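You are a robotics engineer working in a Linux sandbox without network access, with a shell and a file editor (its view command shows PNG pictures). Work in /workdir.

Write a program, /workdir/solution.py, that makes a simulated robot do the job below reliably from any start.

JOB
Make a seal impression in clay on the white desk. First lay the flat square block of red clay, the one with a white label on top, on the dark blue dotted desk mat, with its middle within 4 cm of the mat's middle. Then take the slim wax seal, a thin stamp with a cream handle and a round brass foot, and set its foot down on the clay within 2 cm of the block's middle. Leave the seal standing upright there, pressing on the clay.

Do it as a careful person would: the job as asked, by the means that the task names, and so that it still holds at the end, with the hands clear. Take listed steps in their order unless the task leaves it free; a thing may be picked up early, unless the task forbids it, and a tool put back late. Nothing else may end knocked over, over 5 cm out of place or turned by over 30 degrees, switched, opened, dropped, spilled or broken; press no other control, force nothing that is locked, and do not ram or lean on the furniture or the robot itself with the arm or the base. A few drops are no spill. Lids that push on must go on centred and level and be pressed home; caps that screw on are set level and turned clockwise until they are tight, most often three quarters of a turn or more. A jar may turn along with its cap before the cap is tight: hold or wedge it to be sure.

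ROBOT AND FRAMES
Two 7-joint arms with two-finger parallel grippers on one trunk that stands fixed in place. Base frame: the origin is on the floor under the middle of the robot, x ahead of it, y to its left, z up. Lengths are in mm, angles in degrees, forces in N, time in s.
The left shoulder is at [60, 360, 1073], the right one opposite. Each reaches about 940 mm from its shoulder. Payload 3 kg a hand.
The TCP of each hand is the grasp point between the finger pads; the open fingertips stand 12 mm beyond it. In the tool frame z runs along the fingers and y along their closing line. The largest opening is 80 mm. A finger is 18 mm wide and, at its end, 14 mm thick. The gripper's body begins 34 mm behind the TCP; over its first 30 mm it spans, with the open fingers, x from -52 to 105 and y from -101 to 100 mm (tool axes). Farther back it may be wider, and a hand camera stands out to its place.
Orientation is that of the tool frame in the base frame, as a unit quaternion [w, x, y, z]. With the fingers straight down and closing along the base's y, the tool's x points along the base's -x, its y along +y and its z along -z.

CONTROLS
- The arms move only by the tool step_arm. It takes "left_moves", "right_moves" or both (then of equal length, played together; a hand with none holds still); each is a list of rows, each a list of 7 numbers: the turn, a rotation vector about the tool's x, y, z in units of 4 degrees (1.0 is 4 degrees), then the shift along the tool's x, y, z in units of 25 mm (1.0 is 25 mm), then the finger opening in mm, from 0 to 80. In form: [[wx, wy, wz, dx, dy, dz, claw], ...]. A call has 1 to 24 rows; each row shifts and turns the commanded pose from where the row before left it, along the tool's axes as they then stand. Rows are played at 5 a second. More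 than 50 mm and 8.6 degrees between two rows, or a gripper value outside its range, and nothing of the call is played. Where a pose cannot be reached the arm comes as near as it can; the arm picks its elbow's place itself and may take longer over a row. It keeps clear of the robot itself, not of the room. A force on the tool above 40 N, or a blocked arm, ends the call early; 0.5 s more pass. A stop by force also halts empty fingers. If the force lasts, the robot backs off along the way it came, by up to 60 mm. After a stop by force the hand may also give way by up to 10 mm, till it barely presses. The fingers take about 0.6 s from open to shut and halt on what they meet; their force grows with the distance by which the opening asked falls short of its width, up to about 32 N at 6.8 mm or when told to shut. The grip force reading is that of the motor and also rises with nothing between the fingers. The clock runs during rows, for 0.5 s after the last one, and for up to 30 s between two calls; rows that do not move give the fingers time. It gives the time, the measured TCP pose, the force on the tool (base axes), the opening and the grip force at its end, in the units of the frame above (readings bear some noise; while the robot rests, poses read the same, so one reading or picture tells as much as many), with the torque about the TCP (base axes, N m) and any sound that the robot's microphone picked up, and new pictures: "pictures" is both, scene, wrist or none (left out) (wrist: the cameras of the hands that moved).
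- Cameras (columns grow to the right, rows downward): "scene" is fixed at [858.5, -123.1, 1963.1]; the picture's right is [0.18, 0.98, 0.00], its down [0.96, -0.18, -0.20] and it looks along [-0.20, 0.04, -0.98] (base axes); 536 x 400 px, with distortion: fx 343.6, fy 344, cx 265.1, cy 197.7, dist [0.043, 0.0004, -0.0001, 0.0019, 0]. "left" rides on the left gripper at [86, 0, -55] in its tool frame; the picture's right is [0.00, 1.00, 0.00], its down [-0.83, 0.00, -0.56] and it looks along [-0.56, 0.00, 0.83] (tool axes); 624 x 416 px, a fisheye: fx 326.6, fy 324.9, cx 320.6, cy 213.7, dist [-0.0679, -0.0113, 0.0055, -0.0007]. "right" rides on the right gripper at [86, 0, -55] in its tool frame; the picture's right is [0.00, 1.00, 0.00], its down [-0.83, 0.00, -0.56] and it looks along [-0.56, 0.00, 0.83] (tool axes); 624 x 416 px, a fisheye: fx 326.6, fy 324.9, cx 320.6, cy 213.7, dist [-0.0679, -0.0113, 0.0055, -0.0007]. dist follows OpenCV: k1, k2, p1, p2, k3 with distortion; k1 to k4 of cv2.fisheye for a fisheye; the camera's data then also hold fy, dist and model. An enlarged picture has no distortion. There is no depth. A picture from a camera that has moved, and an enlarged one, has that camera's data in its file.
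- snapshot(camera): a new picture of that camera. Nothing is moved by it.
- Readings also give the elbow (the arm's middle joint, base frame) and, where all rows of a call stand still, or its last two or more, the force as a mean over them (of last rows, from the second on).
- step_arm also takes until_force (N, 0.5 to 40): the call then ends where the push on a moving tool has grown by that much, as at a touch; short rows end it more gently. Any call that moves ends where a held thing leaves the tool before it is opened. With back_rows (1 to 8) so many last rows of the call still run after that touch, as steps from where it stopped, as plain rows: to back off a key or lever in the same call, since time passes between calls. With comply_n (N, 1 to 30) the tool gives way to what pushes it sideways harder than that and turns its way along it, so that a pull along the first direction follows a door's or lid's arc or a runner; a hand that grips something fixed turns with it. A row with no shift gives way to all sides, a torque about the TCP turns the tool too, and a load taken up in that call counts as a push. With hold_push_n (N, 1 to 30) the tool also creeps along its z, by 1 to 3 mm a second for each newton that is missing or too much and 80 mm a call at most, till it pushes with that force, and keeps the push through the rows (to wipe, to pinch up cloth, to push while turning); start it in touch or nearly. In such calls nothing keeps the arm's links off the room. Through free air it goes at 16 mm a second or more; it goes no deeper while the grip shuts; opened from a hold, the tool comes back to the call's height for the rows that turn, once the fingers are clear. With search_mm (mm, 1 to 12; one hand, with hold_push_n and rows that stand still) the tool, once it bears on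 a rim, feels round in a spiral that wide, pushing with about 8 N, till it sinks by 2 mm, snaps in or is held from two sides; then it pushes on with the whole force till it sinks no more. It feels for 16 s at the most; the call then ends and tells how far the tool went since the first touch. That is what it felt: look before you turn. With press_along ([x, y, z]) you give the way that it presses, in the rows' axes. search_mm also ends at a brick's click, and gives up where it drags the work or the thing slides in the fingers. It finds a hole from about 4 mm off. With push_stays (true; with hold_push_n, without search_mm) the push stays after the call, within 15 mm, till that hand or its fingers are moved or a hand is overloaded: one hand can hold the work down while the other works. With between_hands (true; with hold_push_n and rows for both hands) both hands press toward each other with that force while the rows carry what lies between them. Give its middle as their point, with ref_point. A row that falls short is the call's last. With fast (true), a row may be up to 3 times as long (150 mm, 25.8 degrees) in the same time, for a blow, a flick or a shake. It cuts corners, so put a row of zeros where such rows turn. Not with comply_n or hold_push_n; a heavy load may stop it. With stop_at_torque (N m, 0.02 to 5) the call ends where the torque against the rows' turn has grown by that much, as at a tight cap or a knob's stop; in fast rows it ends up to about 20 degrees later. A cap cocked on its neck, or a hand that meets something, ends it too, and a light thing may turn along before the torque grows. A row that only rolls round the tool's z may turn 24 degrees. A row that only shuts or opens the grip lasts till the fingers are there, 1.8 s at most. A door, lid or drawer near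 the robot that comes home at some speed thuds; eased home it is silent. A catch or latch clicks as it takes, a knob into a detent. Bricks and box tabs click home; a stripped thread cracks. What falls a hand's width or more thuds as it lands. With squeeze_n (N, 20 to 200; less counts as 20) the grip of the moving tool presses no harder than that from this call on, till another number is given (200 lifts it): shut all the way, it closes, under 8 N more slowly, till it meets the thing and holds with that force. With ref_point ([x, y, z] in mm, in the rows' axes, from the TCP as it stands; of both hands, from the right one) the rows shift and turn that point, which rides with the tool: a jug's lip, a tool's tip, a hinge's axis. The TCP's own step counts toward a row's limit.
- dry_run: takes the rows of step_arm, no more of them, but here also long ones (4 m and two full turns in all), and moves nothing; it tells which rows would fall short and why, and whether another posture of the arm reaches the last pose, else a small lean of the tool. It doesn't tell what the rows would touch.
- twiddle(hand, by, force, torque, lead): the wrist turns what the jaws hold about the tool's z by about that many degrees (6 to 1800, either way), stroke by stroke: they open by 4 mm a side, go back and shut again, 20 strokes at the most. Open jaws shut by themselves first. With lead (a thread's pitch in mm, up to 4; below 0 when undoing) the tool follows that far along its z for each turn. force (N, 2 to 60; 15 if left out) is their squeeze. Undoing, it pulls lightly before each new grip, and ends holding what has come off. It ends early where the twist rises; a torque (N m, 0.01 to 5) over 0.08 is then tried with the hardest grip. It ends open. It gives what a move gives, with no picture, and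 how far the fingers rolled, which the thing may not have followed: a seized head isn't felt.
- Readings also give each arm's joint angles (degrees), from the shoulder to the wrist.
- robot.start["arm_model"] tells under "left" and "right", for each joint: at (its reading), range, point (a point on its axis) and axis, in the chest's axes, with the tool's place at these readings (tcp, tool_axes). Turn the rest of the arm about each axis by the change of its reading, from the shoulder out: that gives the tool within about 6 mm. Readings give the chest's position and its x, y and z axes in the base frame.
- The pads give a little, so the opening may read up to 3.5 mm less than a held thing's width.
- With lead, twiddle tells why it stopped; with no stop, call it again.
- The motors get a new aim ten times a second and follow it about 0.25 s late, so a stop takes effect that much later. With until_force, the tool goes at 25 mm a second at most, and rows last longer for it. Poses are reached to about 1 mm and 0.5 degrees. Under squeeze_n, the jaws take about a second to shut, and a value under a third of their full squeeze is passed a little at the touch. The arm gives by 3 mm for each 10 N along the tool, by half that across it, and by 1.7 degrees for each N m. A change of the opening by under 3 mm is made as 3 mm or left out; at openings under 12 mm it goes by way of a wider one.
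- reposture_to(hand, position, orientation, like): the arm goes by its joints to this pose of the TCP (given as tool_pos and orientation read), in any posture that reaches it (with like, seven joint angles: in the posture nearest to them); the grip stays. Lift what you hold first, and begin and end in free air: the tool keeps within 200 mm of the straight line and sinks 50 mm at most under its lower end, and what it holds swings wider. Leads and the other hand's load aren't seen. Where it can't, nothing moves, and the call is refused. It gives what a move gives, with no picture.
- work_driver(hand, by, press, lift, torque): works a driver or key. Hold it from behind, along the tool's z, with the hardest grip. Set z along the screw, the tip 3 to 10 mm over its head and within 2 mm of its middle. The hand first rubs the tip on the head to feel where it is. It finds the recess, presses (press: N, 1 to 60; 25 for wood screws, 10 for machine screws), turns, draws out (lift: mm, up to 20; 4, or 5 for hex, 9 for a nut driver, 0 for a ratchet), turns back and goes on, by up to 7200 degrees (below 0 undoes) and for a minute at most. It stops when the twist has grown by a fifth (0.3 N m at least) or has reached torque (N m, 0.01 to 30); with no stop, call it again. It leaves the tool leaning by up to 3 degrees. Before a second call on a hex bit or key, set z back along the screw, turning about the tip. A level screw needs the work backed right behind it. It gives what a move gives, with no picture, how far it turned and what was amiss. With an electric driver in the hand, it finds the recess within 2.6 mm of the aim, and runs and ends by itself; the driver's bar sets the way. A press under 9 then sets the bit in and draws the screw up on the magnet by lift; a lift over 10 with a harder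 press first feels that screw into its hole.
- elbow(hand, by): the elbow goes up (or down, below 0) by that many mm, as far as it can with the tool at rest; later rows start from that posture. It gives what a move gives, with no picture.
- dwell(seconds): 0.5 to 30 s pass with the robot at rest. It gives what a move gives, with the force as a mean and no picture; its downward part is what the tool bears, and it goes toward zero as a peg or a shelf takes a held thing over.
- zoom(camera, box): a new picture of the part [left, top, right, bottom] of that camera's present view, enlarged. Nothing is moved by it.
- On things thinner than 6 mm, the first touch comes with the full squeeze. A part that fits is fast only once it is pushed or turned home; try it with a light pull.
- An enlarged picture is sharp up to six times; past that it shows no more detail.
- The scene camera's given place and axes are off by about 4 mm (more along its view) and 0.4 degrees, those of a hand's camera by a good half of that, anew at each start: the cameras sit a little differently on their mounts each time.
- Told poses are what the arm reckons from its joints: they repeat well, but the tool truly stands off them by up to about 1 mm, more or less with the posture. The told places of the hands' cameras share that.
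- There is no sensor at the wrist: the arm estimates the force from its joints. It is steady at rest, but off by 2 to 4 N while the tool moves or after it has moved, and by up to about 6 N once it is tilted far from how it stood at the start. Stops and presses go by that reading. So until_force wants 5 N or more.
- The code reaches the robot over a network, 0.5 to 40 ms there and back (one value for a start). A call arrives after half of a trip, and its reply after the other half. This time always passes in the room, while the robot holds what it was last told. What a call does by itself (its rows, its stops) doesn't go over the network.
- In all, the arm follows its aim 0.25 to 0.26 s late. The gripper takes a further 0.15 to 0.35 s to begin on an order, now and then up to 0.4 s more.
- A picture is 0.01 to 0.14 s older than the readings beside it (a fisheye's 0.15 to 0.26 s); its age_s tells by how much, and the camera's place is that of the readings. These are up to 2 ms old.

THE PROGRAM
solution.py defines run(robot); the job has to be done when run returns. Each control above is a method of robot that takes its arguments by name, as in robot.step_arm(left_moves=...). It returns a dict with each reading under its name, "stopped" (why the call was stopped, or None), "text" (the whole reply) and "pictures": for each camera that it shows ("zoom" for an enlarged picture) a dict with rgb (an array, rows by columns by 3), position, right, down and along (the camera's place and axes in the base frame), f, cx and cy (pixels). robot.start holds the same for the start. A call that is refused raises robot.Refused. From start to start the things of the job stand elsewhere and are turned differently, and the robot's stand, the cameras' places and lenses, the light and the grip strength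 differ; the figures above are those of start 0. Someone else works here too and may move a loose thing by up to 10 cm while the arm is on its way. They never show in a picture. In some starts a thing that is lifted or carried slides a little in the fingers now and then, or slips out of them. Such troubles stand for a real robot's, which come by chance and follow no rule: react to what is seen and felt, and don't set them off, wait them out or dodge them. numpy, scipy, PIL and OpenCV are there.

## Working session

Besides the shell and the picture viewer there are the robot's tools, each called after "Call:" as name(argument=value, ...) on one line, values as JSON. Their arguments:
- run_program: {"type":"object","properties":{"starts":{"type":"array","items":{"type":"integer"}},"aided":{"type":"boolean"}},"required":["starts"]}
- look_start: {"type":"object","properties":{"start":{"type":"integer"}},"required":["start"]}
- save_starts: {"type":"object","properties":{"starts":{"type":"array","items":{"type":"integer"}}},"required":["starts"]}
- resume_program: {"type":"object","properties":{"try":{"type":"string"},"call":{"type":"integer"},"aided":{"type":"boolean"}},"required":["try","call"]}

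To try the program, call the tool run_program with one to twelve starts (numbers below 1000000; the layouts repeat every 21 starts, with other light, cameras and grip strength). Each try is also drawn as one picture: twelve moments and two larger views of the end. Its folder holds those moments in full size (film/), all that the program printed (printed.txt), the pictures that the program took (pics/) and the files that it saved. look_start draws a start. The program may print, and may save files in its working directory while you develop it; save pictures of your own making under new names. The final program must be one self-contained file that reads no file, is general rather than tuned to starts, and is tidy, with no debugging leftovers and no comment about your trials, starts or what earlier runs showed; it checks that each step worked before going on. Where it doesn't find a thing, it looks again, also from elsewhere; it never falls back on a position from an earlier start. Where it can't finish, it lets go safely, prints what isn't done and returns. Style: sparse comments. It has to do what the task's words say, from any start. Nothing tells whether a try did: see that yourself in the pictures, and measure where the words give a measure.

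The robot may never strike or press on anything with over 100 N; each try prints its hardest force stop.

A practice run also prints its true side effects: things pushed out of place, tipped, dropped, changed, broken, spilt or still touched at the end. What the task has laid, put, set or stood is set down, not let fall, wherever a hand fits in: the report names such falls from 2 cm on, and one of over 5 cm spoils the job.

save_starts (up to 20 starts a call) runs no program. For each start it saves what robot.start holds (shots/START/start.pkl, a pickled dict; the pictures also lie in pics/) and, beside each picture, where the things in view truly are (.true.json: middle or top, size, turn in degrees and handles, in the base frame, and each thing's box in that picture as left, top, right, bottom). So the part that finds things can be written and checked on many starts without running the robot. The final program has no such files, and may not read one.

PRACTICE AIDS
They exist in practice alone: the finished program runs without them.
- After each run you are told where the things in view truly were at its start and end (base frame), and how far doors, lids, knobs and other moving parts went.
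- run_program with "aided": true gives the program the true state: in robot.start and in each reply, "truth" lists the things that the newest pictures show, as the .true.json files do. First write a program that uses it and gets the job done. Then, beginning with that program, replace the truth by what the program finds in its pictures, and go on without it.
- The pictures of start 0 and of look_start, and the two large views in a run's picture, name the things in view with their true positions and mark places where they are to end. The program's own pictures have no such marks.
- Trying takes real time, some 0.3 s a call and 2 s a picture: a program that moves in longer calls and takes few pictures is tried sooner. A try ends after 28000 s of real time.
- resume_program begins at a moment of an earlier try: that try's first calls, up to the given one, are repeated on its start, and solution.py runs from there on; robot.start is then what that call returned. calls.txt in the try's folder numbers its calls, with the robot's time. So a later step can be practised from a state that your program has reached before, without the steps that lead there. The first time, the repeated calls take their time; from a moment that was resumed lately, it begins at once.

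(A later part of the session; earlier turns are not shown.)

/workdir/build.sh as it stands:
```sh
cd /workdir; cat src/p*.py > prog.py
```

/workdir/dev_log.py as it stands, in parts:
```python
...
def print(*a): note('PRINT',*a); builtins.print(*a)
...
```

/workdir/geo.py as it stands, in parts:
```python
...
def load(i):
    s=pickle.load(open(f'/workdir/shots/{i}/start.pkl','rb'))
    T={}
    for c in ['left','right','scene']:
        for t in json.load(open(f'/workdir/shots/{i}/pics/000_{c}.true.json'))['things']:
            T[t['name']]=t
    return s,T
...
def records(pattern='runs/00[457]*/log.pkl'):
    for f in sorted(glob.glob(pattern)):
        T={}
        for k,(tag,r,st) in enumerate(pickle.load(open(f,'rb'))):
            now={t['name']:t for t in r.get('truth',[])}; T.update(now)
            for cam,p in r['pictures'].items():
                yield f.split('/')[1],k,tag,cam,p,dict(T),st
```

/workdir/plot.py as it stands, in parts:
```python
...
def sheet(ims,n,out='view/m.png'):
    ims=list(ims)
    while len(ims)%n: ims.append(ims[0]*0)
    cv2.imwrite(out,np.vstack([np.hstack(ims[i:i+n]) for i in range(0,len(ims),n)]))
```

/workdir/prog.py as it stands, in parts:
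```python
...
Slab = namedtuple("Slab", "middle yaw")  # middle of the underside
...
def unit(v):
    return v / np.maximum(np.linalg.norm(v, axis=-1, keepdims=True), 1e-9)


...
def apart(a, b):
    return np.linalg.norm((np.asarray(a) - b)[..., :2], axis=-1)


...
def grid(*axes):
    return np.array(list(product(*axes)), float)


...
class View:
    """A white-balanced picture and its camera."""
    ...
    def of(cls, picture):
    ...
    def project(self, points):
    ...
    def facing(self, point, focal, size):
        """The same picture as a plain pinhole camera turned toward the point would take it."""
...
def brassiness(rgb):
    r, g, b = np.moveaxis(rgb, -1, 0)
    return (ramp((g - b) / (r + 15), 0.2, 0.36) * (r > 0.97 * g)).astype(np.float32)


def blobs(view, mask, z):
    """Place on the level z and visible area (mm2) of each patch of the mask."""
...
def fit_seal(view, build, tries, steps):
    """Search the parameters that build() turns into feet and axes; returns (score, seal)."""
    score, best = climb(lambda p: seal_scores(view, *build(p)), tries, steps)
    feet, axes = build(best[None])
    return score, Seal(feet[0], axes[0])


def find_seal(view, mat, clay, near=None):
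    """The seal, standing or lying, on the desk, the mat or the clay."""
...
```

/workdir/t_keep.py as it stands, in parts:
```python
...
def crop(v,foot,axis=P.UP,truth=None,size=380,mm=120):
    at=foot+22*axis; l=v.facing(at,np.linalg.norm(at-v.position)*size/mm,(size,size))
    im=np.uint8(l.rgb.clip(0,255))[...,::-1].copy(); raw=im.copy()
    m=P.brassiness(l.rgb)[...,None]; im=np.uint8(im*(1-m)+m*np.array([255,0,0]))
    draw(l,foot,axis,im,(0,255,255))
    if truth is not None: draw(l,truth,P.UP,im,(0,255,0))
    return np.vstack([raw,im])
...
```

```bash
cd /workdir; cat src/p6_job.py; cat dev_log.py
```

```text
# ---------------------------------------------------------------- the job

class Job:
    ROUNDS = 14
    CLAY_TOLERANCE, SEAL_TOLERANCE = 28, 13
    LIFT = 16  # things travel low, so that a slip can't end in a real fall

    def __init__(self, robot):
        self.robot = robot
        self.arms = [Arm(robot, "left"), Arm(robot, "right")]
        self.scene, self.scene_error = None, np.zeros(3)
        self.mat = None
        self.obstacles, self.room = None, Room()
        self.barred = []
        self.seal_handled = False
        self.missing = "the clay is not on the mat's middle and the seal is not on it"

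    def do(self):
        for _ in range(self.ROUNDS):
            try:
                if self.next_step():
                    break
            except (Setback, self.robot.Refused) as trouble:
                print("Setback:", trouble)
        for arm in self.arms:
            try:
                self.withdraw(arm)
            except (Setback, self.robot.Refused) as trouble:
                print(f"The {arm.side} hand is not clear:", trouble)
        print("Not done: " + self.missing if self.missing else "Done: the seal stands on the clay.")

    def next_step(self):
        """Take stock with both hands clear and do what is due; tells whether the job is done."""
        for arm in self.arms:
            self.withdraw(arm)
        self.locate_mat()
        clay = self.search("clay", lambda view: find_clay(view, self.mat), [self.scene])
        laid = apart(clay.middle, self.mat.middle) < self.CLAY_TOLERANCE
        self.missing = ("the seal is not on the clay" if laid
                        else "the clay is not on the mat's middle with the seal on it")
        if not laid and not self.seal_handled:
            self.lay_clay(clay)
            return False
        seal, clay = self.search("seal", lambda view: self.both(view, clay))
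        offset = apart(seal.foot, clay.middle)
        if laid and seal.axis[2] > 0.9 and offset < self.SEAL_TOLERANCE:
            self.missing = None
            return True
        if laid or offset < 130:
            self.move_seal(seal, clay, onto_clay=laid)
        else:
            self.lay_clay(clay)
        return False

    # looking

    def overhead(self, picture):
        view = View.of(picture)
        view.position += self.scene_error
        return view

    def locate_mat(self):
        for spread in (0, 90, 180):
            for arm in self.arms * (spread > 0):
                self.travel(arm, shifted(arm.pose, np.array([-30, 90 * arm.sign, 0])))
            self.scene = self.overhead(self.robot.snapshot(camera="scene")["pictures"]["scene"])
            mat = find_mat(self.scene)
            if mat is not None:
                self.mat = mat
                return
        raise Setback("the mat is not to be seen")

    def views(self):
        """Enlarged parts of the desk from above, then looks with each hand."""
        along = heading(wrap(self.mat.yaw, 180) + 90)
        height, width = self.scene.rgb.shape[:2]
        for offset, ahead, size in ((0, 0, 130), (350, 110, 290), (-350, 110, 290), (0, 110, 290)):
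            place = self.mat.middle + offset * along + [ahead, 0, 0]
            half = np.array([width / height, 1]) * size / self.scene.mm_per_pixel(place)
            middle = self.scene.project(place).clip(half, [width, height] - half)
            box = [int(edge) for edge in np.r_[middle - half, middle + half]]
            yield self.overhead(self.robot.zoom(camera="scene", box=box)["pictures"]["zoom"])
        for arm in self.arms:
            for offset, back in ((400, 40), (120, 120), (300, 160)):
                place = self.mat.middle + arm.sign * offset * along + [-back, 0, 240]
                self.travel(arm, np.r_[place, 180, 0, 0])
                yield arm.look()
            self.withdraw(arm)

    def search(self, name, find, first=()):
        for view in chain(first, self.views()):
            found = find(view)
            if found is not None:
                for arm in self.arms:
                    self.withdraw(arm)
                return found
        raise Setback(f"the {name} is not to be seen")

    def both(self, view, clay):
        """Seal and clay as one view has them, so that its error drops out of their distance."""
        clay = find_clay(view, self.mat, clay.middle) or clay
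        seal = find_seal(view, self.mat, clay)
        return seal and (seal, clay)

    def survey(self, arm, clay):
        """Map what stands around the clay from well back; returns the clay as seen from there."""
        outward = arm.outward(clay.middle)
        lookout = arm.raised(np.r_[clay.middle, arm.camera_ahead + outward, 67, 0], 270, 205)
        arm.move(np.r_[arm.pose[:3], lookout[3], 0, 0], lookout)
        views = []
        for aside, lower in ((0, 0), (1, 0), (1, 1), (0, 1)):
            arm.move(shifted(arm.raised(lookout, -30 * lower, 40 * lower), -50 * aside * arm.sign * heading(outward + 90)))
            views.append(arm.look())
        seen = find_clay(views[0], self.mat, clay.middle) or find_clay(views[-1], self.mat, clay.middle) or clay
        if apart(seen.middle, clay.middle) < 30:
            error = (seen.middle - clay.middle) * [1, 1, 0]
            self.scene_error += error
            self.mat = Slab(self.mat.middle + error, self.mat.yaw)
        self.obstacles = obstacle_points(views, self.mat, seen)
        self.room = Room(self.obstacles)
        return seen

    def true_camera(self, arm, seal, see):
        """Measure the hand camera's error, which turns with the hand; returns the seal without it."""
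        first, turns, error = arm.pose, np.array([80, -80, 55, -55]), np.zeros(3)
        spins = Rotation.from_euler("z", turns[:, None], degrees=True).as_matrix()
        others = np.c_[seal.foot + spins @ (first[:3] - seal.foot), first[3:] + np.outer(turns, [1, 0, 0])]
        plan = self.choose(arm, [np.array([first, other]) for other in others], range(4))
        if plan is not None:
            arm.move(plan[1])
            again = see(arm.look(), seal)
            if again is not None and apart(again.foot, seal.foot) < 14:
                spin = frames(arm.pose) @ frames(first).T
                error[:2] = np.linalg.solve((spin - np.eye(3))[:2, :2], (again.foot - seal.foot)[:2])
        arm.camera_error = error @ frames(first)
        return Seal(seal.foot - error, seal.axis)

    # moving

    def nearer(self, place):
        return min(self.arms, key=lambda arm: apart(arm.shoulder, place))

    def choose(self, arm, plans, costs, room=None, **options):
        fresh = (plan for _, plan in ranked(room or self.room, arm, plans, costs, **options)
                 if not any(np.linalg.norm(plan - pose, axis=1).min() < 22 for pose in self.barred))
        return next((plan for plan in islice(fresh, 15) if arm.reaches(plan)), None)

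    def travel(self, arm, goal):
        """Go to the goal, by a way farther up and back where the straight one is tight."""
        if np.linalg.norm(goal - arm.pose) < 5:
            return
        detours = grid((0, 40, 90), (0, 70, 150))
        plans = [np.array([arm.pose, arm.raised(arm.pose, *d), arm.raised(goal, *d), goal]) for d in detours]
        margin = min(8, self.room.around(arm.pose, HAND) - 2)
        for _, plan in ranked(self.room, arm, plans, 0.05 * detours.sum(1), margin=margin):
            arm.move(*plan[1:], step=30)
            return
        raise Setback(f"the {arm.side} arm finds no free way")

    def withdraw(self, arm):
        """Set down what the hand holds, and take the hand back to its place beside the mat."""
        if arm.holds():
            arm.feel(arm.raised(arm.pose, -70))
            arm.grip(OPEN)
        if arm.pose[2] < DESK + 110:
            arm.move(arm.raised(arm.pose, 42), step=12)
        if arm.claw != OPEN:
            arm.grip(OPEN)
        yaw = np.clip(arm.pose[3], *sorted([180, arm.camera_ahead]))
        self.travel(arm, np.r_[arm.shoulder[:2] + [400, 20 * arm.sign], DESK + 240, yaw, 0, 0])

    def close_in(self, arm, thing, see, plan):
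        """Come to just above a thing, looking at each stage and starting over where it has moved."""
        for _ in range(6):
            self.travel(arm, plan(thing)[0])
            guess, thing = thing, see(arm.look(), thing)
            if thing is None:
                raise Setback("the hand's camera doesn't find the thing where it was")
            if apart(thing[0], guess[0]) > 25:
                continue
            if isinstance(thing, Seal) and arm.camera_error is None:
                thing = self.true_camera(arm, thing, see)
            stops = plan(thing)
            self.travel(arm, stops[0])
            arm.move(stops[1], step=20)
            seen = see(arm.look(), thing)
            if seen is not None and not has_moved(thing, seen, 7):
                return seen, shifted(stops, seen[0] - thing[0])
            arm.move(stops[0], step=20)
            thing = seen or thing
        raise Setback("the thing doesn't stay where it is seen")

    def take(self, arm, thing, see, stops, widths):
        arm.move(stops[1])
        if arm.feel(stops[2], force=8) and arm.pose[2] > stops[2][2] + 3:
            self.barred.append(stops[2])
            raise Setback("something is in the hand's way")
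        seen = see(arm.look(), thing)
        if seen is not None and has_moved(thing, seen, 9):
            raise Setback("the thing has moved")
        arm.grip(0)
        if not widths[0] < arm.width < widths[1]:
            arm.grip(OPEN)
            raise Setback("the fingers didn't get a proper hold")

    def carry(self, arm, poses):
        arm.move(*poses, step=22)
        if not arm.holds():
            raise Setback("the thing slipped out of the fingers")

    # the clay

    def lay_clay(self, clay):
        def see(view, last):
            return find_clay(view, self.mat, last.middle)

        def plan(block):
            return self.plan_for_clay(arm, block)

        arm = self.nearer(clay.middle)
        if self.obstacles is None:
            clay = self.survey(arm, clay)
        clay, stops = self.close_in(arm, clay, see, plan)
        if len(stops) == 4:
            self.slide(arm, stops)
            return
        self.take(arm, clay, see, stops, (50, 62))

        frame = frames(arm.pose)
        held = Slab(arm.pose[:3] + (((clay.middle - arm.pose[:3]) @ frame) * [1, 0, 1]) @ frame.T, arm.pose[3])
        skin = np.concatenate([hand_skin(CLAY_SIDE), (clay_skin(held) - arm.pose[:3]) @ frame])
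        way = (self.mat.middle - held.middle) * [1, 1, 0]
        options = grid((0.25, 0.5, 0.75), range(-120, 121, 30), (self.LIFT, self.LIFT + 22, self.LIFT + 55))
        plans = [shifted(arm.pose, np.array([0 * way, part * way + aside * heading(bearing(way) + 90), way]) + lift * UP)
                 for part, aside, lift in options]
        margin = min(8, self.room.around(plans[0][0], skin) - 2)
        route = self.choose(arm, plans, 0.04 * np.abs(options[:, 1]) + 2 * options[:, 2], skin=skin, margin=margin)
        if route is None:
            self.barred.append(stops[2])
            raise Setback("there is no free way to the mat with this hold")
        bottom = arm.pose[2] - clay.middle[2] + DESK - 6
        self.carry(arm, route)
        if not arm.feel(np.r_[arm.pose[:2], bottom, arm.pose[3:]]):
            raise Setback("the clay didn't touch the mat")
        arm.grip(OPEN)

    def plan_for_clay(self, arm, clay):
        """Stops for a grasp or, where none is free and in reach, for sliding the block to a better place."""
        stops = self.choose(arm, *clay_grasps(arm, clay))
        if stops is not None:
            return stops
        skin, spots = clay_skin(clay), []
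        for angle, length in grid(range(0, 360, 20), (35, 70, 105)):
            shift = length * heading(angle)
            place = clay.middle + shift
            gaps = self.room.clearance(skin + np.linspace(0, 1, 9)[:, None, None] * shift).min(1)
            climbs = clay.middle[2] == DESK and over_mat(self.mat, skin + shift, 4).any()
            if gaps.min() >= min(8, gaps[0] - 1) and gaps[-1] >= 8 and not climbs:
                plans, costs = clay_grasps(arm, Slab(place, clay.yaw))
                easy = costs < 16
                cost, _ = next(ranked(self.room, arm, plans[easy, 1:], costs[easy], margin=14), (150, None))
                spots.append((cost + 0.05 * length + 0.1 * apart(place, arm.shoulder) - 0.2 * min(gaps[-1], 60), shift))
        for _, shift in sorted(spots, key=lambda spot: spot[0])[:8]:
            stops = self.choose(arm, *clay_slides(arm, clay, shift))
            if stops is not None:
                return stops
        self.barred.clear()
        self.obstacles = None
        raise Setback("the hand can't get at the clay")

    def slide(self, arm, stops):
        touch, end = stops[2:]
        arm.move(arm.raised(touch, 12), step=12)
        if not arm.feel(arm.raised(touch, -6), force=5) or arm.pose[2] > touch[2] + 5:
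            self.barred.append(touch)
            raise Setback("the fingertip didn't come down on the clay")
        pressing = arm.raised(arm.pose, -1.5)
        arm.move(pressing, pressing + end - touch, step=8)

    # the seal

    def move_seal(self, seal, clay, onto_clay):
        """Stand the seal on the clay or, while the clay is out of place, on the mat's end."""
        def see(view, last):
            return find_seal(view, self.mat, clay, last.foot)

        def plan(thing):
            stops = self.choose(arm, *seal_grasps(arm, thing), room=room, margin=3)
            if stops is None:
                self.barred.clear()
                raise Setback("the hand can't get at the seal")
            return stops

        arm = self.nearer(seal.foot + [0, 130, 0])
        room = Room(np.concatenate([clay_skin(clay)] + [self.obstacles] * (self.obstacles is not None)))
        seal, stops = self.close_in(arm, seal, see, plan)
        self.seal_handled = True
        self.take(arm, seal, see, stops, (14, 26))

        top = clay.middle + CLAY_THICK * UP
        aside = self.mat.middle + 240 * arm.sign * heading(wrap(self.mat.yaw, 180) + 90) + MAT_THICK * UP
        foot = (seal.foot - arm.pose[:3]) @ frames(arm.pose) * [1, 0, 1]
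        self.carry(arm, self.seal_route(arm, seal, foot, top if onto_clay else aside))
        if onto_clay and not self.press(arm, clay):
            self.carry(arm, placing(np.r_[aside[:2], top[2] + self.LIFT, arm.pose[3:]], foot)[None])
            raise Setback("the clay has been moved")
        self.withdraw(arm)

    def seal_route(self, arm, seal, foot, target):
        """Poses that bring the seal's foot over the target, turning the seal upright on the way."""
        angles = uprighted(arm, seal)
        yaw = arm.outward(target) + (180 if angles[1] < 0 else arm.camera_ahead)
        start, high = seal.foot + self.LIFT * UP, max(target[2], seal.foot[2]) + self.LIFT
        distance, back = apart(start, target), heading(bearing(start - target))
        places = [np.r_[(target + min(distance, d) * back)[:2], z] for d, z in ((170, start[2]), (100, high), (0, high))]
        turns = np.array([0, 20, -20, 40, -40, 65, -65])
        plans = []
        for turn in turns:
            final = np.r_[yaw + turn, angles[1:]]
            middle = final if distance > 170 else arm.pose[3:]
            stops = [np.r_[start, arm.pose[3:]], np.r_[places[0], middle], np.r_[places[1], middle], np.r_[places[2], final]]
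            plans.append(placing(path(stops, 22), foot))
        route = self.choose(arm, plans, 0.2 * np.abs(turns), skin=hand_skin(20), margin=4)
        if route is None:
            raise Setback("there is no way to stand the seal up from this hold")
        return route

    def press(self, arm, clay):
        """Set the foot on the clay's middle, correcting what has slid in the fingers."""
        level = None
        for tries_left in range(4, -1, -1):
            view = arm.look()
            if not arm.holds():
                raise Setback("the seal slipped out of the fingers")
            seen = find_clay(view, self.mat, clay.middle)
            if level is None and (seen is None or apart(seen.middle, clay.middle) > 30):
                return False
            clay = seen or clay
            grip = arm.pose[:3]
            seal = find_held_seal(view, grip, level) or Seal(grip - SEAL_GRIP * UP, UP)
            leans = seal.axis[2] < np.cos(np.radians(7))
            if level is not None and (not tries_left or apart(seal.foot, clay.middle) < 5 and not leans):
                return True
            clear = 0 if level is None else 10
            angles = uprighted(arm, seal) if leans else arm.pose[3:]
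            over = np.r_[clay.middle[:2], seal.foot[2] + clear, angles]
            self.carry(arm, [arm.raised(arm.pose, clear), placing(over, (seal.foot - grip) @ frames(arm.pose))])
            if not arm.feel(arm.raised(arm.pose, -self.LIFT - 10), force=7):
                raise Setback("the seal didn't touch the clay")
            level = clay.middle[2] + CLAY_THICK


def has_moved(before, after, limit):
    if isinstance(before, Seal):
        turned = before.axis @ after.axis < 0.95
    else:
        turned = abs(wrap(before.yaw - after.yaw, 90)) > 6
    return turned or apart(before[0], after[0]) > limit


def run(robot):
    Job(robot).do()

import pickle, sys, time, builtins, traceback
LOG=[]; 
def note(*a): LOG.append(' '.join(str(x) for x in a))
def print(*a): note('PRINT',*a); builtins.print(*a)
def _r(x):
    if x is None: return None
    if isinstance(x,np.ndarray): return np.round(x,1).tolist()
    if isinstance(x,tuple): return [_r(y) for y in x]
    return round(float(x),1)
class Spy:
    def __init__(s,robot): s.r=robot; s.start=robot.start; s.Refused=robot.Refused; s.n=0; s.T={}; s.pics=[]; s.seen(robot.start)
    def seen(s,r):
        now={t['name']:t for t in r.get('truth',[])}; s.T.update(now)
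        return ' '.join(f"{n[:4]}{now[n]['centre']}y{now[n]['yaw']}t{now[n]['tilt']}" for n in('clay block','wax seal') if n in now)
    def __getattr__(s,name):
        def call(**kw):
            s.n+=1; f=sys._getframe(1); names=[]
            while f and f.f_code.co_name not in('next_step','do','run'): names.append(f.f_code.co_name); f=f.f_back
            r=getattr(s.r,name)(**kw); h='left' if 'left_moves' in kw else 'right'
            tag='<'.join(n for n in names if n not in('play','<genexpr>'))
            if name=='step_arm':
                w,x,y,z=r[h+'_orientation']
                note(s.n,tag,r['t'],h[0],r[h+'_tool_pos'],_r(angles_of(Rotation.from_quat([x,y,z,w]),180)),'F',r[h+'_ft_force'],'w',r[h+'_grip_width'],(r['stopped'] or '')[:70],s.seen(r),[(k,r[k]) for k in r if 'sound' in k and r[k]] or '')
            elif name=='dry_run': note(s.n,tag,r['text'][:200].replace('\n',' '))
            else: note(s.n,tag,name,s.seen(r))
            return r
        return call
def spy_on(name):
    f=globals()[name]
    def g(*a,**k):
        t=time.time(); r=f(*a,**k); note('   ',name,_r(r),round(time.time()-t,1)); KEEP.append((name,dict(vars(a[0]),rgb=a[0].rgb.astype(np.float16)),[tuple(x) if isinstance(x,tuple) else x for x in a[1:]],r and tuple(r),dict(SPY[0].T))); return r
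    globals()[name]=g
KEEP=[]; SPY=[]
for _n in('find_mat','find_clay','find_seal','find_held_seal'): spy_on(_n)
_choose=Job.choose
def choose(self,arm,plans,costs,**k):
    t=time.time(); r=_choose(self,arm,plans,costs,**k)
    note('    choose',len(plans),r is not None and (_r(r[min(2,len(r)-1)]),_r(r[-1]),_r(k.get('room',self.room).around(path(r,15),k.get('skin',HAND)).min())),round(time.time()-t,1)); return r
Job.choose=choose
def prepare(job): pass
def run(robot):
    spy=Spy(robot); SPY.append(spy); job=Job(spy)
    try:
        prepare(job); job.do()
    except Exception: note(traceback.format_exc()); raise
    finally:
        open('log.txt','w').write('\n'.join(LOG)+'\n'); pickle.dump((KEEP,job.obstacles,job.mat and tuple(job.mat)),open('keep.pkl','wb'))
```

```bash
cd /workdir; cat t_seal.py t_keep.py geo.py; ls runs; ls runs/009_start1; cat plot.py | head -60
```

```text
from geo import *
import prog as P, time, collections,sys
res=collections.defaultdict(list)
t=time.time()
for run,k,tag,cam,p,T,st in records():
    if not(cam=='left' and tag in('slook','spre','sdown','sopen','saway','lsearch','sset','scarry') or tag in('zseal','zleft','zend')): continue
    c=T['clay block']; m=T['dotted desk mat']; mat=P.Slab(np.array([*m['centre'][:2],750.]),0.)
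    s=T['wax seal']; v=P.View.of(p); true=np.array(s['centre'])-[0,0,40]; clay=P.Slab(np.array(c['centre'])-[0,0,8],c['yaw'])
    if tag in('sset','scarry'): f=P.find_held_seal(v,np.array(st['left_tool_pos']),true[2] if tag=='sset' else None)
    else: f=P.find_seal(v,mat,clay)
    if f is None: print(run,k,tag,'None',true,s['tilt']); continue
    e=f.foot-true; sc=P.seal_scores(v,f.foot[None],f.axis[None])[0]
    if tag in('sset','sopen','saway','zend','scarry') and P.apart(true,clay.middle)<20:
        g=P.find_clay(v,mat,clay.middle)
        if g is None: print(run,k,tag,'no clay'); continue
        e-=(g.middle-clay.middle); tag+='-rel'
    res[tag].append([*e,sc])
    if np.linalg.norm(e)>(7 if cam=='left' or 'rel' in tag else 22) or f.axis[2]<0.9: print(run,k,tag,e.round(1),f.axis.round(1),s['tilt'],round(sc,2))
for k,v in res.items(): v=np.array(v); print(k,len(v),v.mean(0).round(1),v.std(0).round(1),np.abs(v).max(0).round(1),v[:,3].min().round(2))
print(time.time()-t)
from t_keep import items
for run,k,name,v,args,r,T in items('runs/009*',('find_held_seal','find_seal')):
    a=[P.Slab(*x) if isinstance(x,tuple) else x for x in args]; f=getattr(P,name)(v,*a)
    if f: print(name,(f.foot-T['wax seal']['centre']+[0,0,40]).round(1))
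import pickle,glob,numpy as np,cv2
import prog as P
def items(pattern,names):
    for f in sorted(glob.glob(pattern+'/keep.pkl')):
        for k,(name,v,args,r,T) in enumerate(pickle.load(open(f,'rb'))[0]):
            if name in names:
                v=P.View(**dict(v,rgb=v['rgb'].astype(np.float32))); yield f.split('/')[1],k,name,v,args,r,T
def draw(v,foot,axis,im,c):
    a=np.radians(np.arange(0,360,12)); u=P.unit(np.cross(axis,[0.3,1,0.1])); w=np.cross(axis,u)
    for h,r in((0,12),(8,12),(66,11)):
        q=v.project(foot+h*axis+r*(np.cos(a)[:,None]*u+np.sin(a)[:,None]*w)); cv2.polylines(im,[np.int32(q*16)],True,c,1,cv2.LINE_AA,4)
def crop(v,foot,axis=P.UP,truth=None,size=380,mm=120):
    at=foot+22*axis; l=v.facing(at,np.linalg.norm(at-v.position)*size/mm,(size,size))
    im=np.uint8(l.rgb.clip(0,255))[...,::-1].copy(); raw=im.copy()
    m=P.brassiness(l.rgb)[...,None]; im=np.uint8(im*(1-m)+m*np.array([255,0,0]))
    draw(l,foot,axis,im,(0,255,255))
    if truth is not None: draw(l,truth,P.UP,im,(0,255,0))
    return np.vstack([raw,im])
if __name__=='__main__':
    import sys,plot
    ims=[]
    for run,k,name,v,args,r,T in items(sys.argv[1],('find_held_seal','find_seal')):
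        if r and r[0][2]>760: ims.append(crop(v,*r,truth=np.array(T['wax seal']['centre'])-[0,0,40])); cv2.putText(ims[-1],f'{run} {k}',(3,14),0,0.45,(0,255,255),1)
    plot.sheet(ims[:10],min(5,len(ims)))
import numpy as np, cv2, pickle, json
def project(p,P):
    P=np.asarray(P,float); d=P-np.asarray(p['position'])
    x=d@np.asarray(p['right']); y=d@np.asarray(p['down']); z=d@np.asarray(p['along'])
    k=p.get('dist'); m=p.get('model')
    if m=='fisheye':
        r=np.hypot(x,y); th=np.arctan2(r,z); t2=th*th
        s=th*(1+t2*(k[0]+t2*(k[1]+t2*(k[2]+t2*k[3]))))/np.maximum(r,1e-9)
        a,b=x*s,y*s
    else:
        a,b=x/z,y/z
        if k is not None:
            r2=a*a+b*b; g=1+r2*(k[0]+r2*(k[1]+r2*k[4]))
            a,b=a*g+2*k[2]*a*b+k[3]*(r2+2*a*a), b*g+k[2]*(r2+2*b*b)+2*k[3]*a*b
    return np.stack([p['f']*a+p['cx'],p.get('fy',p['f'])*b+p['cy']],-1)
def ortho(p,x0,x1,y0,y1,z,res):
    xs=np.arange(x1,x0,-res); ys=np.arange(y1,y0,-res)
    X,Y=np.meshgrid(xs,ys,indexing='ij')
    uv=project(p,np.stack([X,Y,np.full_like(X,z)],-1)).astype(np.float32)
    return cv2.remap(p['rgb'],uv[...,0],uv[...,1],cv2.INTER_CUBIC)
def load(i):
    s=pickle.load(open(f'/workdir/shots/{i}/start.pkl','rb'))
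    T={}
    for c in ['left','right','scene']:
        for t in json.load(open(f'/workdir/shots/{i}/pics/000_{c}.true.json'))['things']:
            T[t['name']]=t
    return s,T
import glob
def records(pattern='runs/00[457]*/log.pkl'):
    for f in sorted(glob.glob(pattern)):
        T={}
        for k,(tag,r,st) in enumerate(pickle.load(open(f,'rb'))):
            now={t['name']:t for t in r.get('truth',[])}; T.update(now)
            for cam,p in r['pictures'].items():
                yield f.split('/')[1],k,tag,cam,p,dict(T),st
003_start0
004_start0
004_start1
004_start18
005_start10
005_start11
005_start12
005_start13
005_start2
005_start3
005_start4
005_start5
005_start6
005_start7
005_start8
005_start9
006_start2
007_start1
007_start14
007_start17
007_start18
007_start2
007_start8
008_start0
008_start10
008_start13
008_start17
008_start18
008_start3
008_start4
008_start7
008_start8
009_start1
calls.txt
film
film.png
keep.pkl
log.txt
pics
printed.txt
solution.py
import numpy as np, cv2
def colour(h):
    return np.array([(90,90,90),(255,120,0),(0,200,0),(0,255,255),(0,0,255),(255,0,255),(255,255,255)],np.uint8)[np.digitize(h,[8,14,45,100,180,250])]
def plan(pts,m,title,s=1.4):
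    im=np.zeros((int(650/s),int(800/s),3),np.uint8)
    for x in range(-100,501,100): cv2.line(im,(0,int((500-x)/s)),(999,int((500-x)/s)),(35,35,35))
    for y in range(-700,101,100): cv2.line(im,(int((100-y)/s),0),(int((100-y)/s),999),(35,35,35))
    pts=pts[np.argsort(pts[:,2])]; q=pts-[m[0],m[1],750]
    r=((500-q[:,0])/s).astype(int); c=((100-q[:,1])/s).astype(int); ok=(r>0)&(r<im.shape[0]-1)&(c>0)&(c<im.shape[1]-1)&(q[:,2]>-15)
    for a in(0,1):
        for b in(0,1): im[r[ok]+a,c[ok]+b]=colour(q[ok,2])
    cv2.putText(im,title,(3,14),0,0.45,(0,255,255),1); return im
def sheet(ims,n,out='view/m.png'):
    ims=list(ims)
    while len(ims)%n: ims.append(ims[0]*0)
    cv2.imwrite(out,np.vstack([np.hstack(ims[i:i+n]) for i in range(0,len(ims),n)]))
```

```bash
cd /workdir; sh build.sh; python t_seal.py 2>&1 | tail -40; nproc
```

```text
004_start18 12 slook [-7.9 -0.2 12. ] [1. 0. 0.] 0 1.18
005_start10 32 zend None [ 775. -113.  753.] 0
005_start11 20 scarry no clay
005_start12 17 spre [-7.5 -0.6 12. ] [ 1. -0.  0.] 0 1.22
005_start13 21 scarry [ 3.7 -3.3 -6.7] [-0.   0.1  1. ] 1 1.74
005_start13 22 scarry-rel [ 5.  -1.7 -6.2] [-0.   0.1  1. ] 0 1.74
005_start2 19 scarry [ 8.8 -3.  -3.6] [-0.1  0.1  1. ] 1 1.78
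005_start3 14 slook [-11.2  -2.4  12. ] [ 1.  -0.1  0. ] 0 1.21
005_start4 32 zend None [ 740. -169.  753.] 0
005_start6 20 scarry-rel [ 5.  -3.6 -7.8] [-0.1  0.1  1. ] 0 1.71
005_start9 25 zend no clay
007_start17 1 lsearch [-5.7  5.   0. ] [0. 0. 1.] 0 1.36
007_start18 1 lsearch [-3.4  8.7  0. ] [0. 0. 1.] 0 1.19
007_start2 1 lsearch [7.  1.4 0. ] [0. 0. 1.] 0 1.51
slook 14 [-0.5 -1.3  1.7  1.3] [4.9 1.9 4.2 0.1] [11.2  5.3 12.   1.5] 1.16
spre 14 [-0.1 -1.   0.9  1.5] [3.6 1.3 3.1 0.1] [ 7.5  4.1 12.   1.6] 1.22
sdown 14 [-0.8 -0.8  0.   1.6] [3.  1.5 0.  0.1] [6.2 4.5 0.  1.7] 1.48
scarry 16 [ 2.5 -2.2 -2.9  1.7] [2.8 1.8 2.4 0.1] [8.8 5.4 6.7 1.8] 1.43
scarry-rel 11 [ 1.9 -1.2 -3.   1.7] [1.8 2.3 2.2 0.1] [5.  5.2 7.8 1.8] 1.53
sset-rel 12 [-0.9  0.2  0.   1.6] [0.9 1.  0.  0.1] [2.3 2.  0.  1.8] 1.45
sopen-rel 12 [-0.9  0.5  0.   1.7] [0.5 0.8 0.  0. ] [2.3 1.6 0.  1.7] 1.57
saway-rel 12 [-0.9  0.1  0.   1.6] [0.5 0.4 0.  0.1] [2.  1.3 0.  1.7] 1.56
zseal 12 [-2.8  1.5  0.   1.5] [7.6 3.7 0.  0.1] [20.   6.7  0.   1.7] 1.29
zleft 12 [-2.9  1.1  0.   1.4] [7.7 4.  0.  0.1] [20.   6.8  0.   1.6] 1.13
sset 2 [-1.  -0.7  0.   1.7] [2.  3.2 0.  0.1] [3.  3.9 0.  1.8] 1.55
sopen 2 [-1.5  0.5  0.   1.5] [0.9 1.4 0.  0. ] [2.4 1.8 0.  1.6] 1.51
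saway 2 [-4.3  1.7  0.   1.5] [0.8 0.6 0.  0.1] [5.1 2.4 0.  1.5] 1.44
zend-rel 8 [ 0.3 -0.2  0.   1.4] [0.7 0.4 0.  0.2] [2.  1.2 0.  1.6] 1.19
lsearch 6 [-1.2  3.1  0.   1.3] [4.2 3.1 0.  0.1] [7.  8.7 0.  1.5] 1.09
38.82127261161804
find_seal [1.5 2.9 0. ]
find_seal [3.2 0.  0. ]
find_seal [1.4 5.4 0. ]
find_seal [-2.6  2.1  0. ]
find_seal [-2.2  2.5  0. ]
find_held_seal [ 3.2  0.3 -4. ]
find_held_seal [-0.8  3.1  0. ]
find_seal [0.8 2.6 0. ]
2
```

```bash
cd /workdir; cat > t_bad.py <<'E'
from geo import *
import prog as P, plot
from t_keep import crop
want={('004_start18',12),('005_start12',17),('005_start3',14),('005_start10',32),('005_start4',32)}
ims=[]
for run,k,tag,cam,p,T,st in records():
    if (run,k) not in want or cam not in('left','zoom'): continue
    c=T['clay block']; m=T['dotted desk mat']; mat=P.Slab(np.array([*m['centre'][:2],750.]),0.)
    s=T['wax seal']; v=P.View.of(p); true=np.array(s['centre'])-[0,0,40]; clay=P.Slab(np.array(c['centre'])-[0,0,8],c['yaw'])
    f=P.find_seal(v,mat,clay)
    sh=np.arange(-16,17,2.)
    sc,up=P.fit_seal(v,lambda p:(true+np.pad(p,((0,0),(0,1))),P.UP+0*p[:,:1]),P.grid(sh,sh),(1,1))
    print(run,k,tag,'upright',round(sc,2),(up.foot-true).round(1),true,clay.middle,[ (q.round(),round(a)) for q,a in P.blobs(v,P.brassiness(v.rgb)>0.6,758) if P.apart(q,true)<60])
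    ims.append(crop(v,*(f or up),truth=up.foot,size=300,mm=140))
plot.sheet(ims,5)
E
python t_bad.py
```

```text
004_start18 12 slook upright 1.17 [-1.9 -0.4  0. ] [833. 312. 750.] [634. -74. 753.] [(array([830., 312., 758.]), 314)]
005_start10 32 zend upright 0.0 [-17.9 -17.9   0. ] [ 775. -113.  753.] [ 861. -486.  750.] []
005_start12 17 spre upright 1.2 [-1.6 -0.5  0. ] [665. 304. 750.] [633. -75. 753.] [(array([663., 304., 758.]), 317)]
005_start3 14 slook upright 1.13 [-4.4 -2.8  0. ] [762. 349. 750.] [633. -76. 753.] [(array([755., 346., 758.]), 329)]
005_start4 32 zend upright 0.0 [-17.9 -17.9   0. ] [ 740. -169.  753.] [ 817. -373.  750.] []
```

View /workdir/view/m.png

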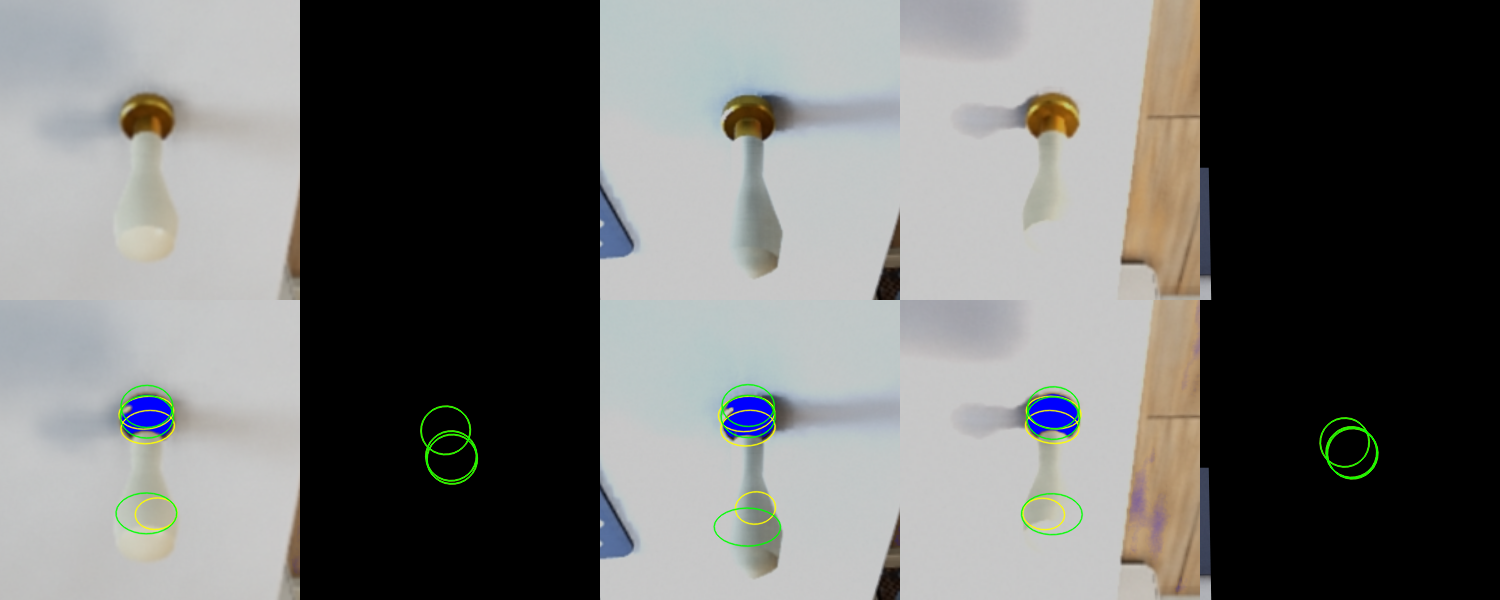

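```bash
cd /workdir; python - <<'E'
from geo import *
import collections
for i in range(0,40):
    s,T=load(i); t=T.get('wax seal')
    print(i,t and {k:t[k] for k in t if k not in('name','box')})
E
cat > t_bad2.py <<'E'
from geo import *
import prog as P, plot
from t_keep import crop
ims=[]
for run,k,tag,cam,p,T,st in records():
    if tag!='spre' or cam!='left': continue
    s=T['wax seal']; v=P.View.of(p); true=np.array(s['centre'])-[0,0,40]
    im=crop(v,true+P.UP*0,size=260,mm=150)[260:].copy(); cv2.putText(im,run,(3,14),0,0.45,(0,0,255),1); ims.append(im)
plot.sheet(ims,7)
E
python t_bad2.py
```

```text
0 {'centre': [895.0, 421.0, 790.0], 'size': [25.0, 24.0, 80.0], 'yaw': 57.0, 'tilt': 0, 'foot_top_z': [750.0, 830.0]}
1 {'centre': [816.0, 348.0, 790.0], 'size': [25.0, 24.0, 80.0], 'yaw': -174.0, 'tilt': 0, 'foot_top_z': [750.0, 830.0]}
2 {'centre': [548.0, 210.0, 790.0], 'size': [25.0, 24.0, 80.0], 'yaw': -148.0, 'tilt': 0, 'foot_top_z': [750.0, 830.0]}
3 {'centre': [762.0, 349.0, 790.0], 'size': [25.0, 24.0, 80.0], 'yaw': 102.0, 'tilt': 0, 'foot_top_z': [750.0, 830.0]}
4 {'centre': [542.0, 354.0, 790.0], 'size': [25.0, 24.0, 80.0], 'yaw': -12.0, 'tilt': 0, 'foot_top_z': [750.0, 830.0]}
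5 {'centre': [583.0, 262.0, 790.0], 'size': [25.0, 24.0, 80.0], 'yaw': -9.0, 'tilt': 0, 'foot_top_z': [750.0, 830.0]}
6 {'centre': [537.0, 265.0, 790.0], 'size': [25.0, 24.0, 80.0], 'yaw': -20.0, 'tilt': 0, 'foot_top_z': [750.0, 830.0]}
7 {'centre': [529.0, 292.0, 790.0], 'size': [25.0, 24.0, 80.0], 'yaw': -24.0, 'tilt': 0, 'foot_top_z': [750.0, 830.0]}
8 {'centre': [606.0, 296.0, 790.0], 'size': [25.0, 24.0, 80.0], 'yaw': -79.0, 'tilt': 0, 'foot_top_z': [750.0, 830.0]}
9 {'centre': [825.0, 261.0, 790.0], 'size': [25.0, 24.0, 80.0], 'yaw': 122.0, 'tilt': 0, 'foot_top_z': [750.0, 830.0]}
10 {'centre': [694.0, 239.0, 790.0], 'size': [25.0, 24.0, 80.0], 'yaw': -96.0, 'tilt': 0, 'foot_top_z': [750.0, 830.0]}
11 {'centre': [889.0, 390.0, 790.0], 'size': [25.0, 24.0, 80.0], 'yaw': -16.0, 'tilt': 0, 'foot_top_z': [750.0, 830.0]}
12 {'centre': [665.0, 304.0, 790.0], 'size': [25.0, 24.0, 80.0], 'yaw': 7.0, 'tilt': 0, 'foot_top_z': [750.0, 830.0]}
13 {'centre': [798.0, 401.0, 790.0], 'size': [25.0, 24.0, 80.0], 'yaw': -142.0, 'tilt': 0, 'foot_top_z': [750.0, 830.0]}
14 {'centre': [599.0, 313.0, 790.0], 'size': [25.0, 24.0, 80.0], 'yaw': 54.0, 'tilt': 0, 'foot_top_z': [750.0, 830.0]}
15 {'centre': [656.0, 291.0, 790.0], 'size': [25.0, 24.0, 80.0], 'yaw': 36.0, 'tilt': 0, 'foot_top_z': [750.0, 830.0]}
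16 {'centre': [641.0, 261.0, 790.0], 'size': [25.0, 24.0, 80.0], 'yaw': 149.0, 'tilt': 0, 'foot_top_z': [750.0, 830.0]}
17 {'centre': [875.0, 277.0, 790.0], 'size': [25.0, 24.0, 80.0], 'yaw': 148.0, 'tilt': 0, 'foot_top_z': [750.0, 830.0]}
18 {'centre': [833.0, 312.0, 790.0], 'size': [25.0, 24.0, 80.0], 'yaw': -19.0, 'tilt': 0, 'foot_top_z': [750.0, 830.0]}
19 {'centre': [614.0, 333.0, 790.0], 'size': [25.0, 24.0, 80.0], 'yaw': -139.0, 'tilt': 0, 'foot_top_z': [750.0, 830.0]}
20 {'centre': [736.0, 188.0, 790.0], 'size': [25.0, 24.0, 80.0], 'yaw': 90.0, 'tilt': 0, 'foot_top_z': [750.0, 830.0]}
21 {'centre': [895.0, 421.0, 790.0], 'size': [25.0, 24.0, 80.0], 'yaw': 57.0, 'tilt': 0, 'foot_top_z': [750.0, 830.0]}
22 {'centre': [816.0, 348.0, 790.0], 'size': [25.0, 24.0, 80.0], 'yaw': -174.0, 'tilt': 0, 'foot_top_z': [750.0, 830.0]}
23 {'centre': [548.0, 210.0, 790.0], 'size': [25.0, 24.0, 80.0], 'yaw': -148.0, 'tilt': 0, 'foot_top_z': [750.0, 830.0]}
24 {'centre': [762.0, 349.0, 790.0], 'size': [25.0, 24.0, 80.0], 'yaw': 102.0, 'tilt': 0, 'foot_top_z': [750.0, 830.0]}
25 {'centre': [542.0, 354.0, 790.0], 'size': [25.0, 24.0, 80.0], 'yaw': -12.0, 'tilt': 0, 'foot_top_z': [750.0, 830.0]}
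26 {'centre': [583.0, 262.0, 790.0], 'size': [25.0, 24.0, 80.0], 'yaw': -9.0, 'tilt': 0, 'foot_top_z': [750.0, 830.0]}
27 {'centre': [537.0, 265.0, 790.0], 'size': [25.0, 24.0, 80.0], 'yaw': -21.0, 'tilt': 0, 'foot_top_z': [750.0, 830.0]}
28 {'centre': [529.0, 292.0, 790.0], 'size': [25.0, 24.0, 80.0], 'yaw': -24.0, 'tilt': 0, 'foot_top_z': [750.0, 830.0]}
29 {'centre': [606.0, 296.0, 790.0], 'size': [25.0, 24.0, 80.0], 'yaw': -79.0, 'tilt': 0, 'foot_top_z': [750.0, 830.0]}
30 {'centre': [825.0, 261.0, 790.0], 'size': [25.0, 24.0, 80.0], 'yaw': 123.0, 'tilt': 0, 'foot_top_z': [750.0, 830.0]}
31 {'centre': [694.0, 239.0, 790.0], 'size': [25.0, 24.0, 80.0], 'yaw': -96.0, 'tilt': 0, 'foot_top_z': [750.0, 830.0]}
32 {'centre': [889.0, 390.0, 790.0], 'size': [25.0, 24.0, 80.0], 'yaw': -16.0, 'tilt': 0, 'foot_top_z': [750.0, 830.0]}
33 {'centre': [665.0, 304.0, 790.0], 'size': [25.0, 24.0, 80.0], 'yaw': 7.0, 'tilt': 0, 'foot_top_z': [750.0, 830.0]}
34 {'centre': [798.0, 401.0, 790.0], 'size': [25.0, 24.0, 80.0], 'yaw': -142.0, 'tilt': 0, 'foot_top_z': [750.0, 830.0]}
35 {'centre': [599.0, 313.0, 790.0], 'size': [25.0, 24.0, 80.0], 'yaw': 54.0, 'tilt': 0, 'foot_top_z': [750.0, 830.0]}
36 {'centre': [656.0, 291.0, 790.0], 'size': [25.0, 24.0, 80.0], 'yaw': 36.0, 'tilt': 0, 'foot_top_z': [750.0, 830.0]}
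37 {'centre': [641.0, 261.0, 790.0], 'size': [25.0, 24.0, 80.0], 'yaw': 149.0, 'tilt': 0, 'foot_top_z': [750.0, 830.0]}
38 {'centre': [875.0, 277.0, 790.0], 'size': [25.0, 24.0, 80.0], 'yaw': 148.0, 'tilt': 0, 'foot_top_z': [750.0, 830.0]}
39 {'centre': [833.0, 312.0, 790.0], 'size': [25.0, 24.0, 80.0], 'yaw': -19.0, 'tilt': 0, 'foot_top_z': [750.0, 830.0]}
```

View /workdir/view/m.png

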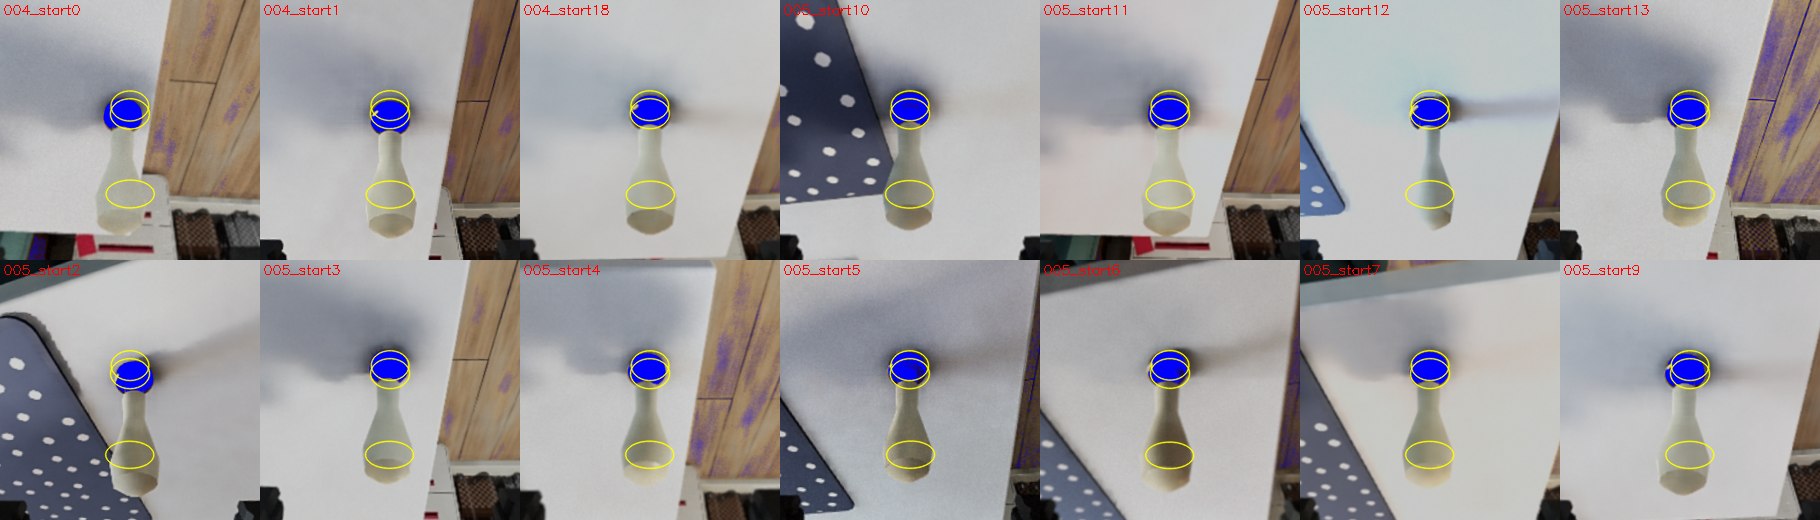

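```bash
cd /workdir; cat > t_prof.py <<'E'
from geo import *
import prog as P, plot
from t_keep import items
ims=[]
def show(v,foot,title):
    at=foot+[0,0,42]; size=420; l=v.facing(at,np.linalg.norm(at-v.position)*size/105,(size,size))
    im=np.uint8((l.rgb*1.15).clip(0,255))[...,::-1].copy()
    sight=P.unit(at-v.position); side=P.unit(np.cross(P.UP,sight))
    for h in range(0,81,10):
        a,b=l.project(np.array([foot+[0,0,h]+side*s for s in(-17,-14)])); cv2.line(im,np.int32(a),np.int32(b),(0,255,255),1)
        a,b=l.project(np.array([foot+[0,0,h]+side*s for s in(14,17)])); cv2.line(im,np.int32(a),np.int32(b),(0,255,255),1); cv2.putText(im,str(h),np.int32(b),0,0.35,(0,0,255),1)
    cv2.putText(im,title+' %.0f'%np.degrees(np.arccos(-sight[2])),(3,14),0,0.45,(0,0,255),1); return im
c=[]
for run,k,tag,cam,p,T,st in records():
    if cam not in('left','right') or 'wax seal' not in T or tag not in('saway','lsearch','sopen','slook'): continue
    s=T['wax seal']; true=np.array(s['centre'])-[0,0,40]; sight=P.unit(true+[0,0,42]-p['position'])
    c.append((sight[2],run,k,tag,p,true))
c.sort(key=lambda x:-x[0])
for _,run,k,tag,p,true in c[:24:3]: ims.append(show(P.View.of(p),true,f'{run} {tag}'))
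plot.sheet(ims,4)
E
python t_prof.py
```

```text
(no output)
```

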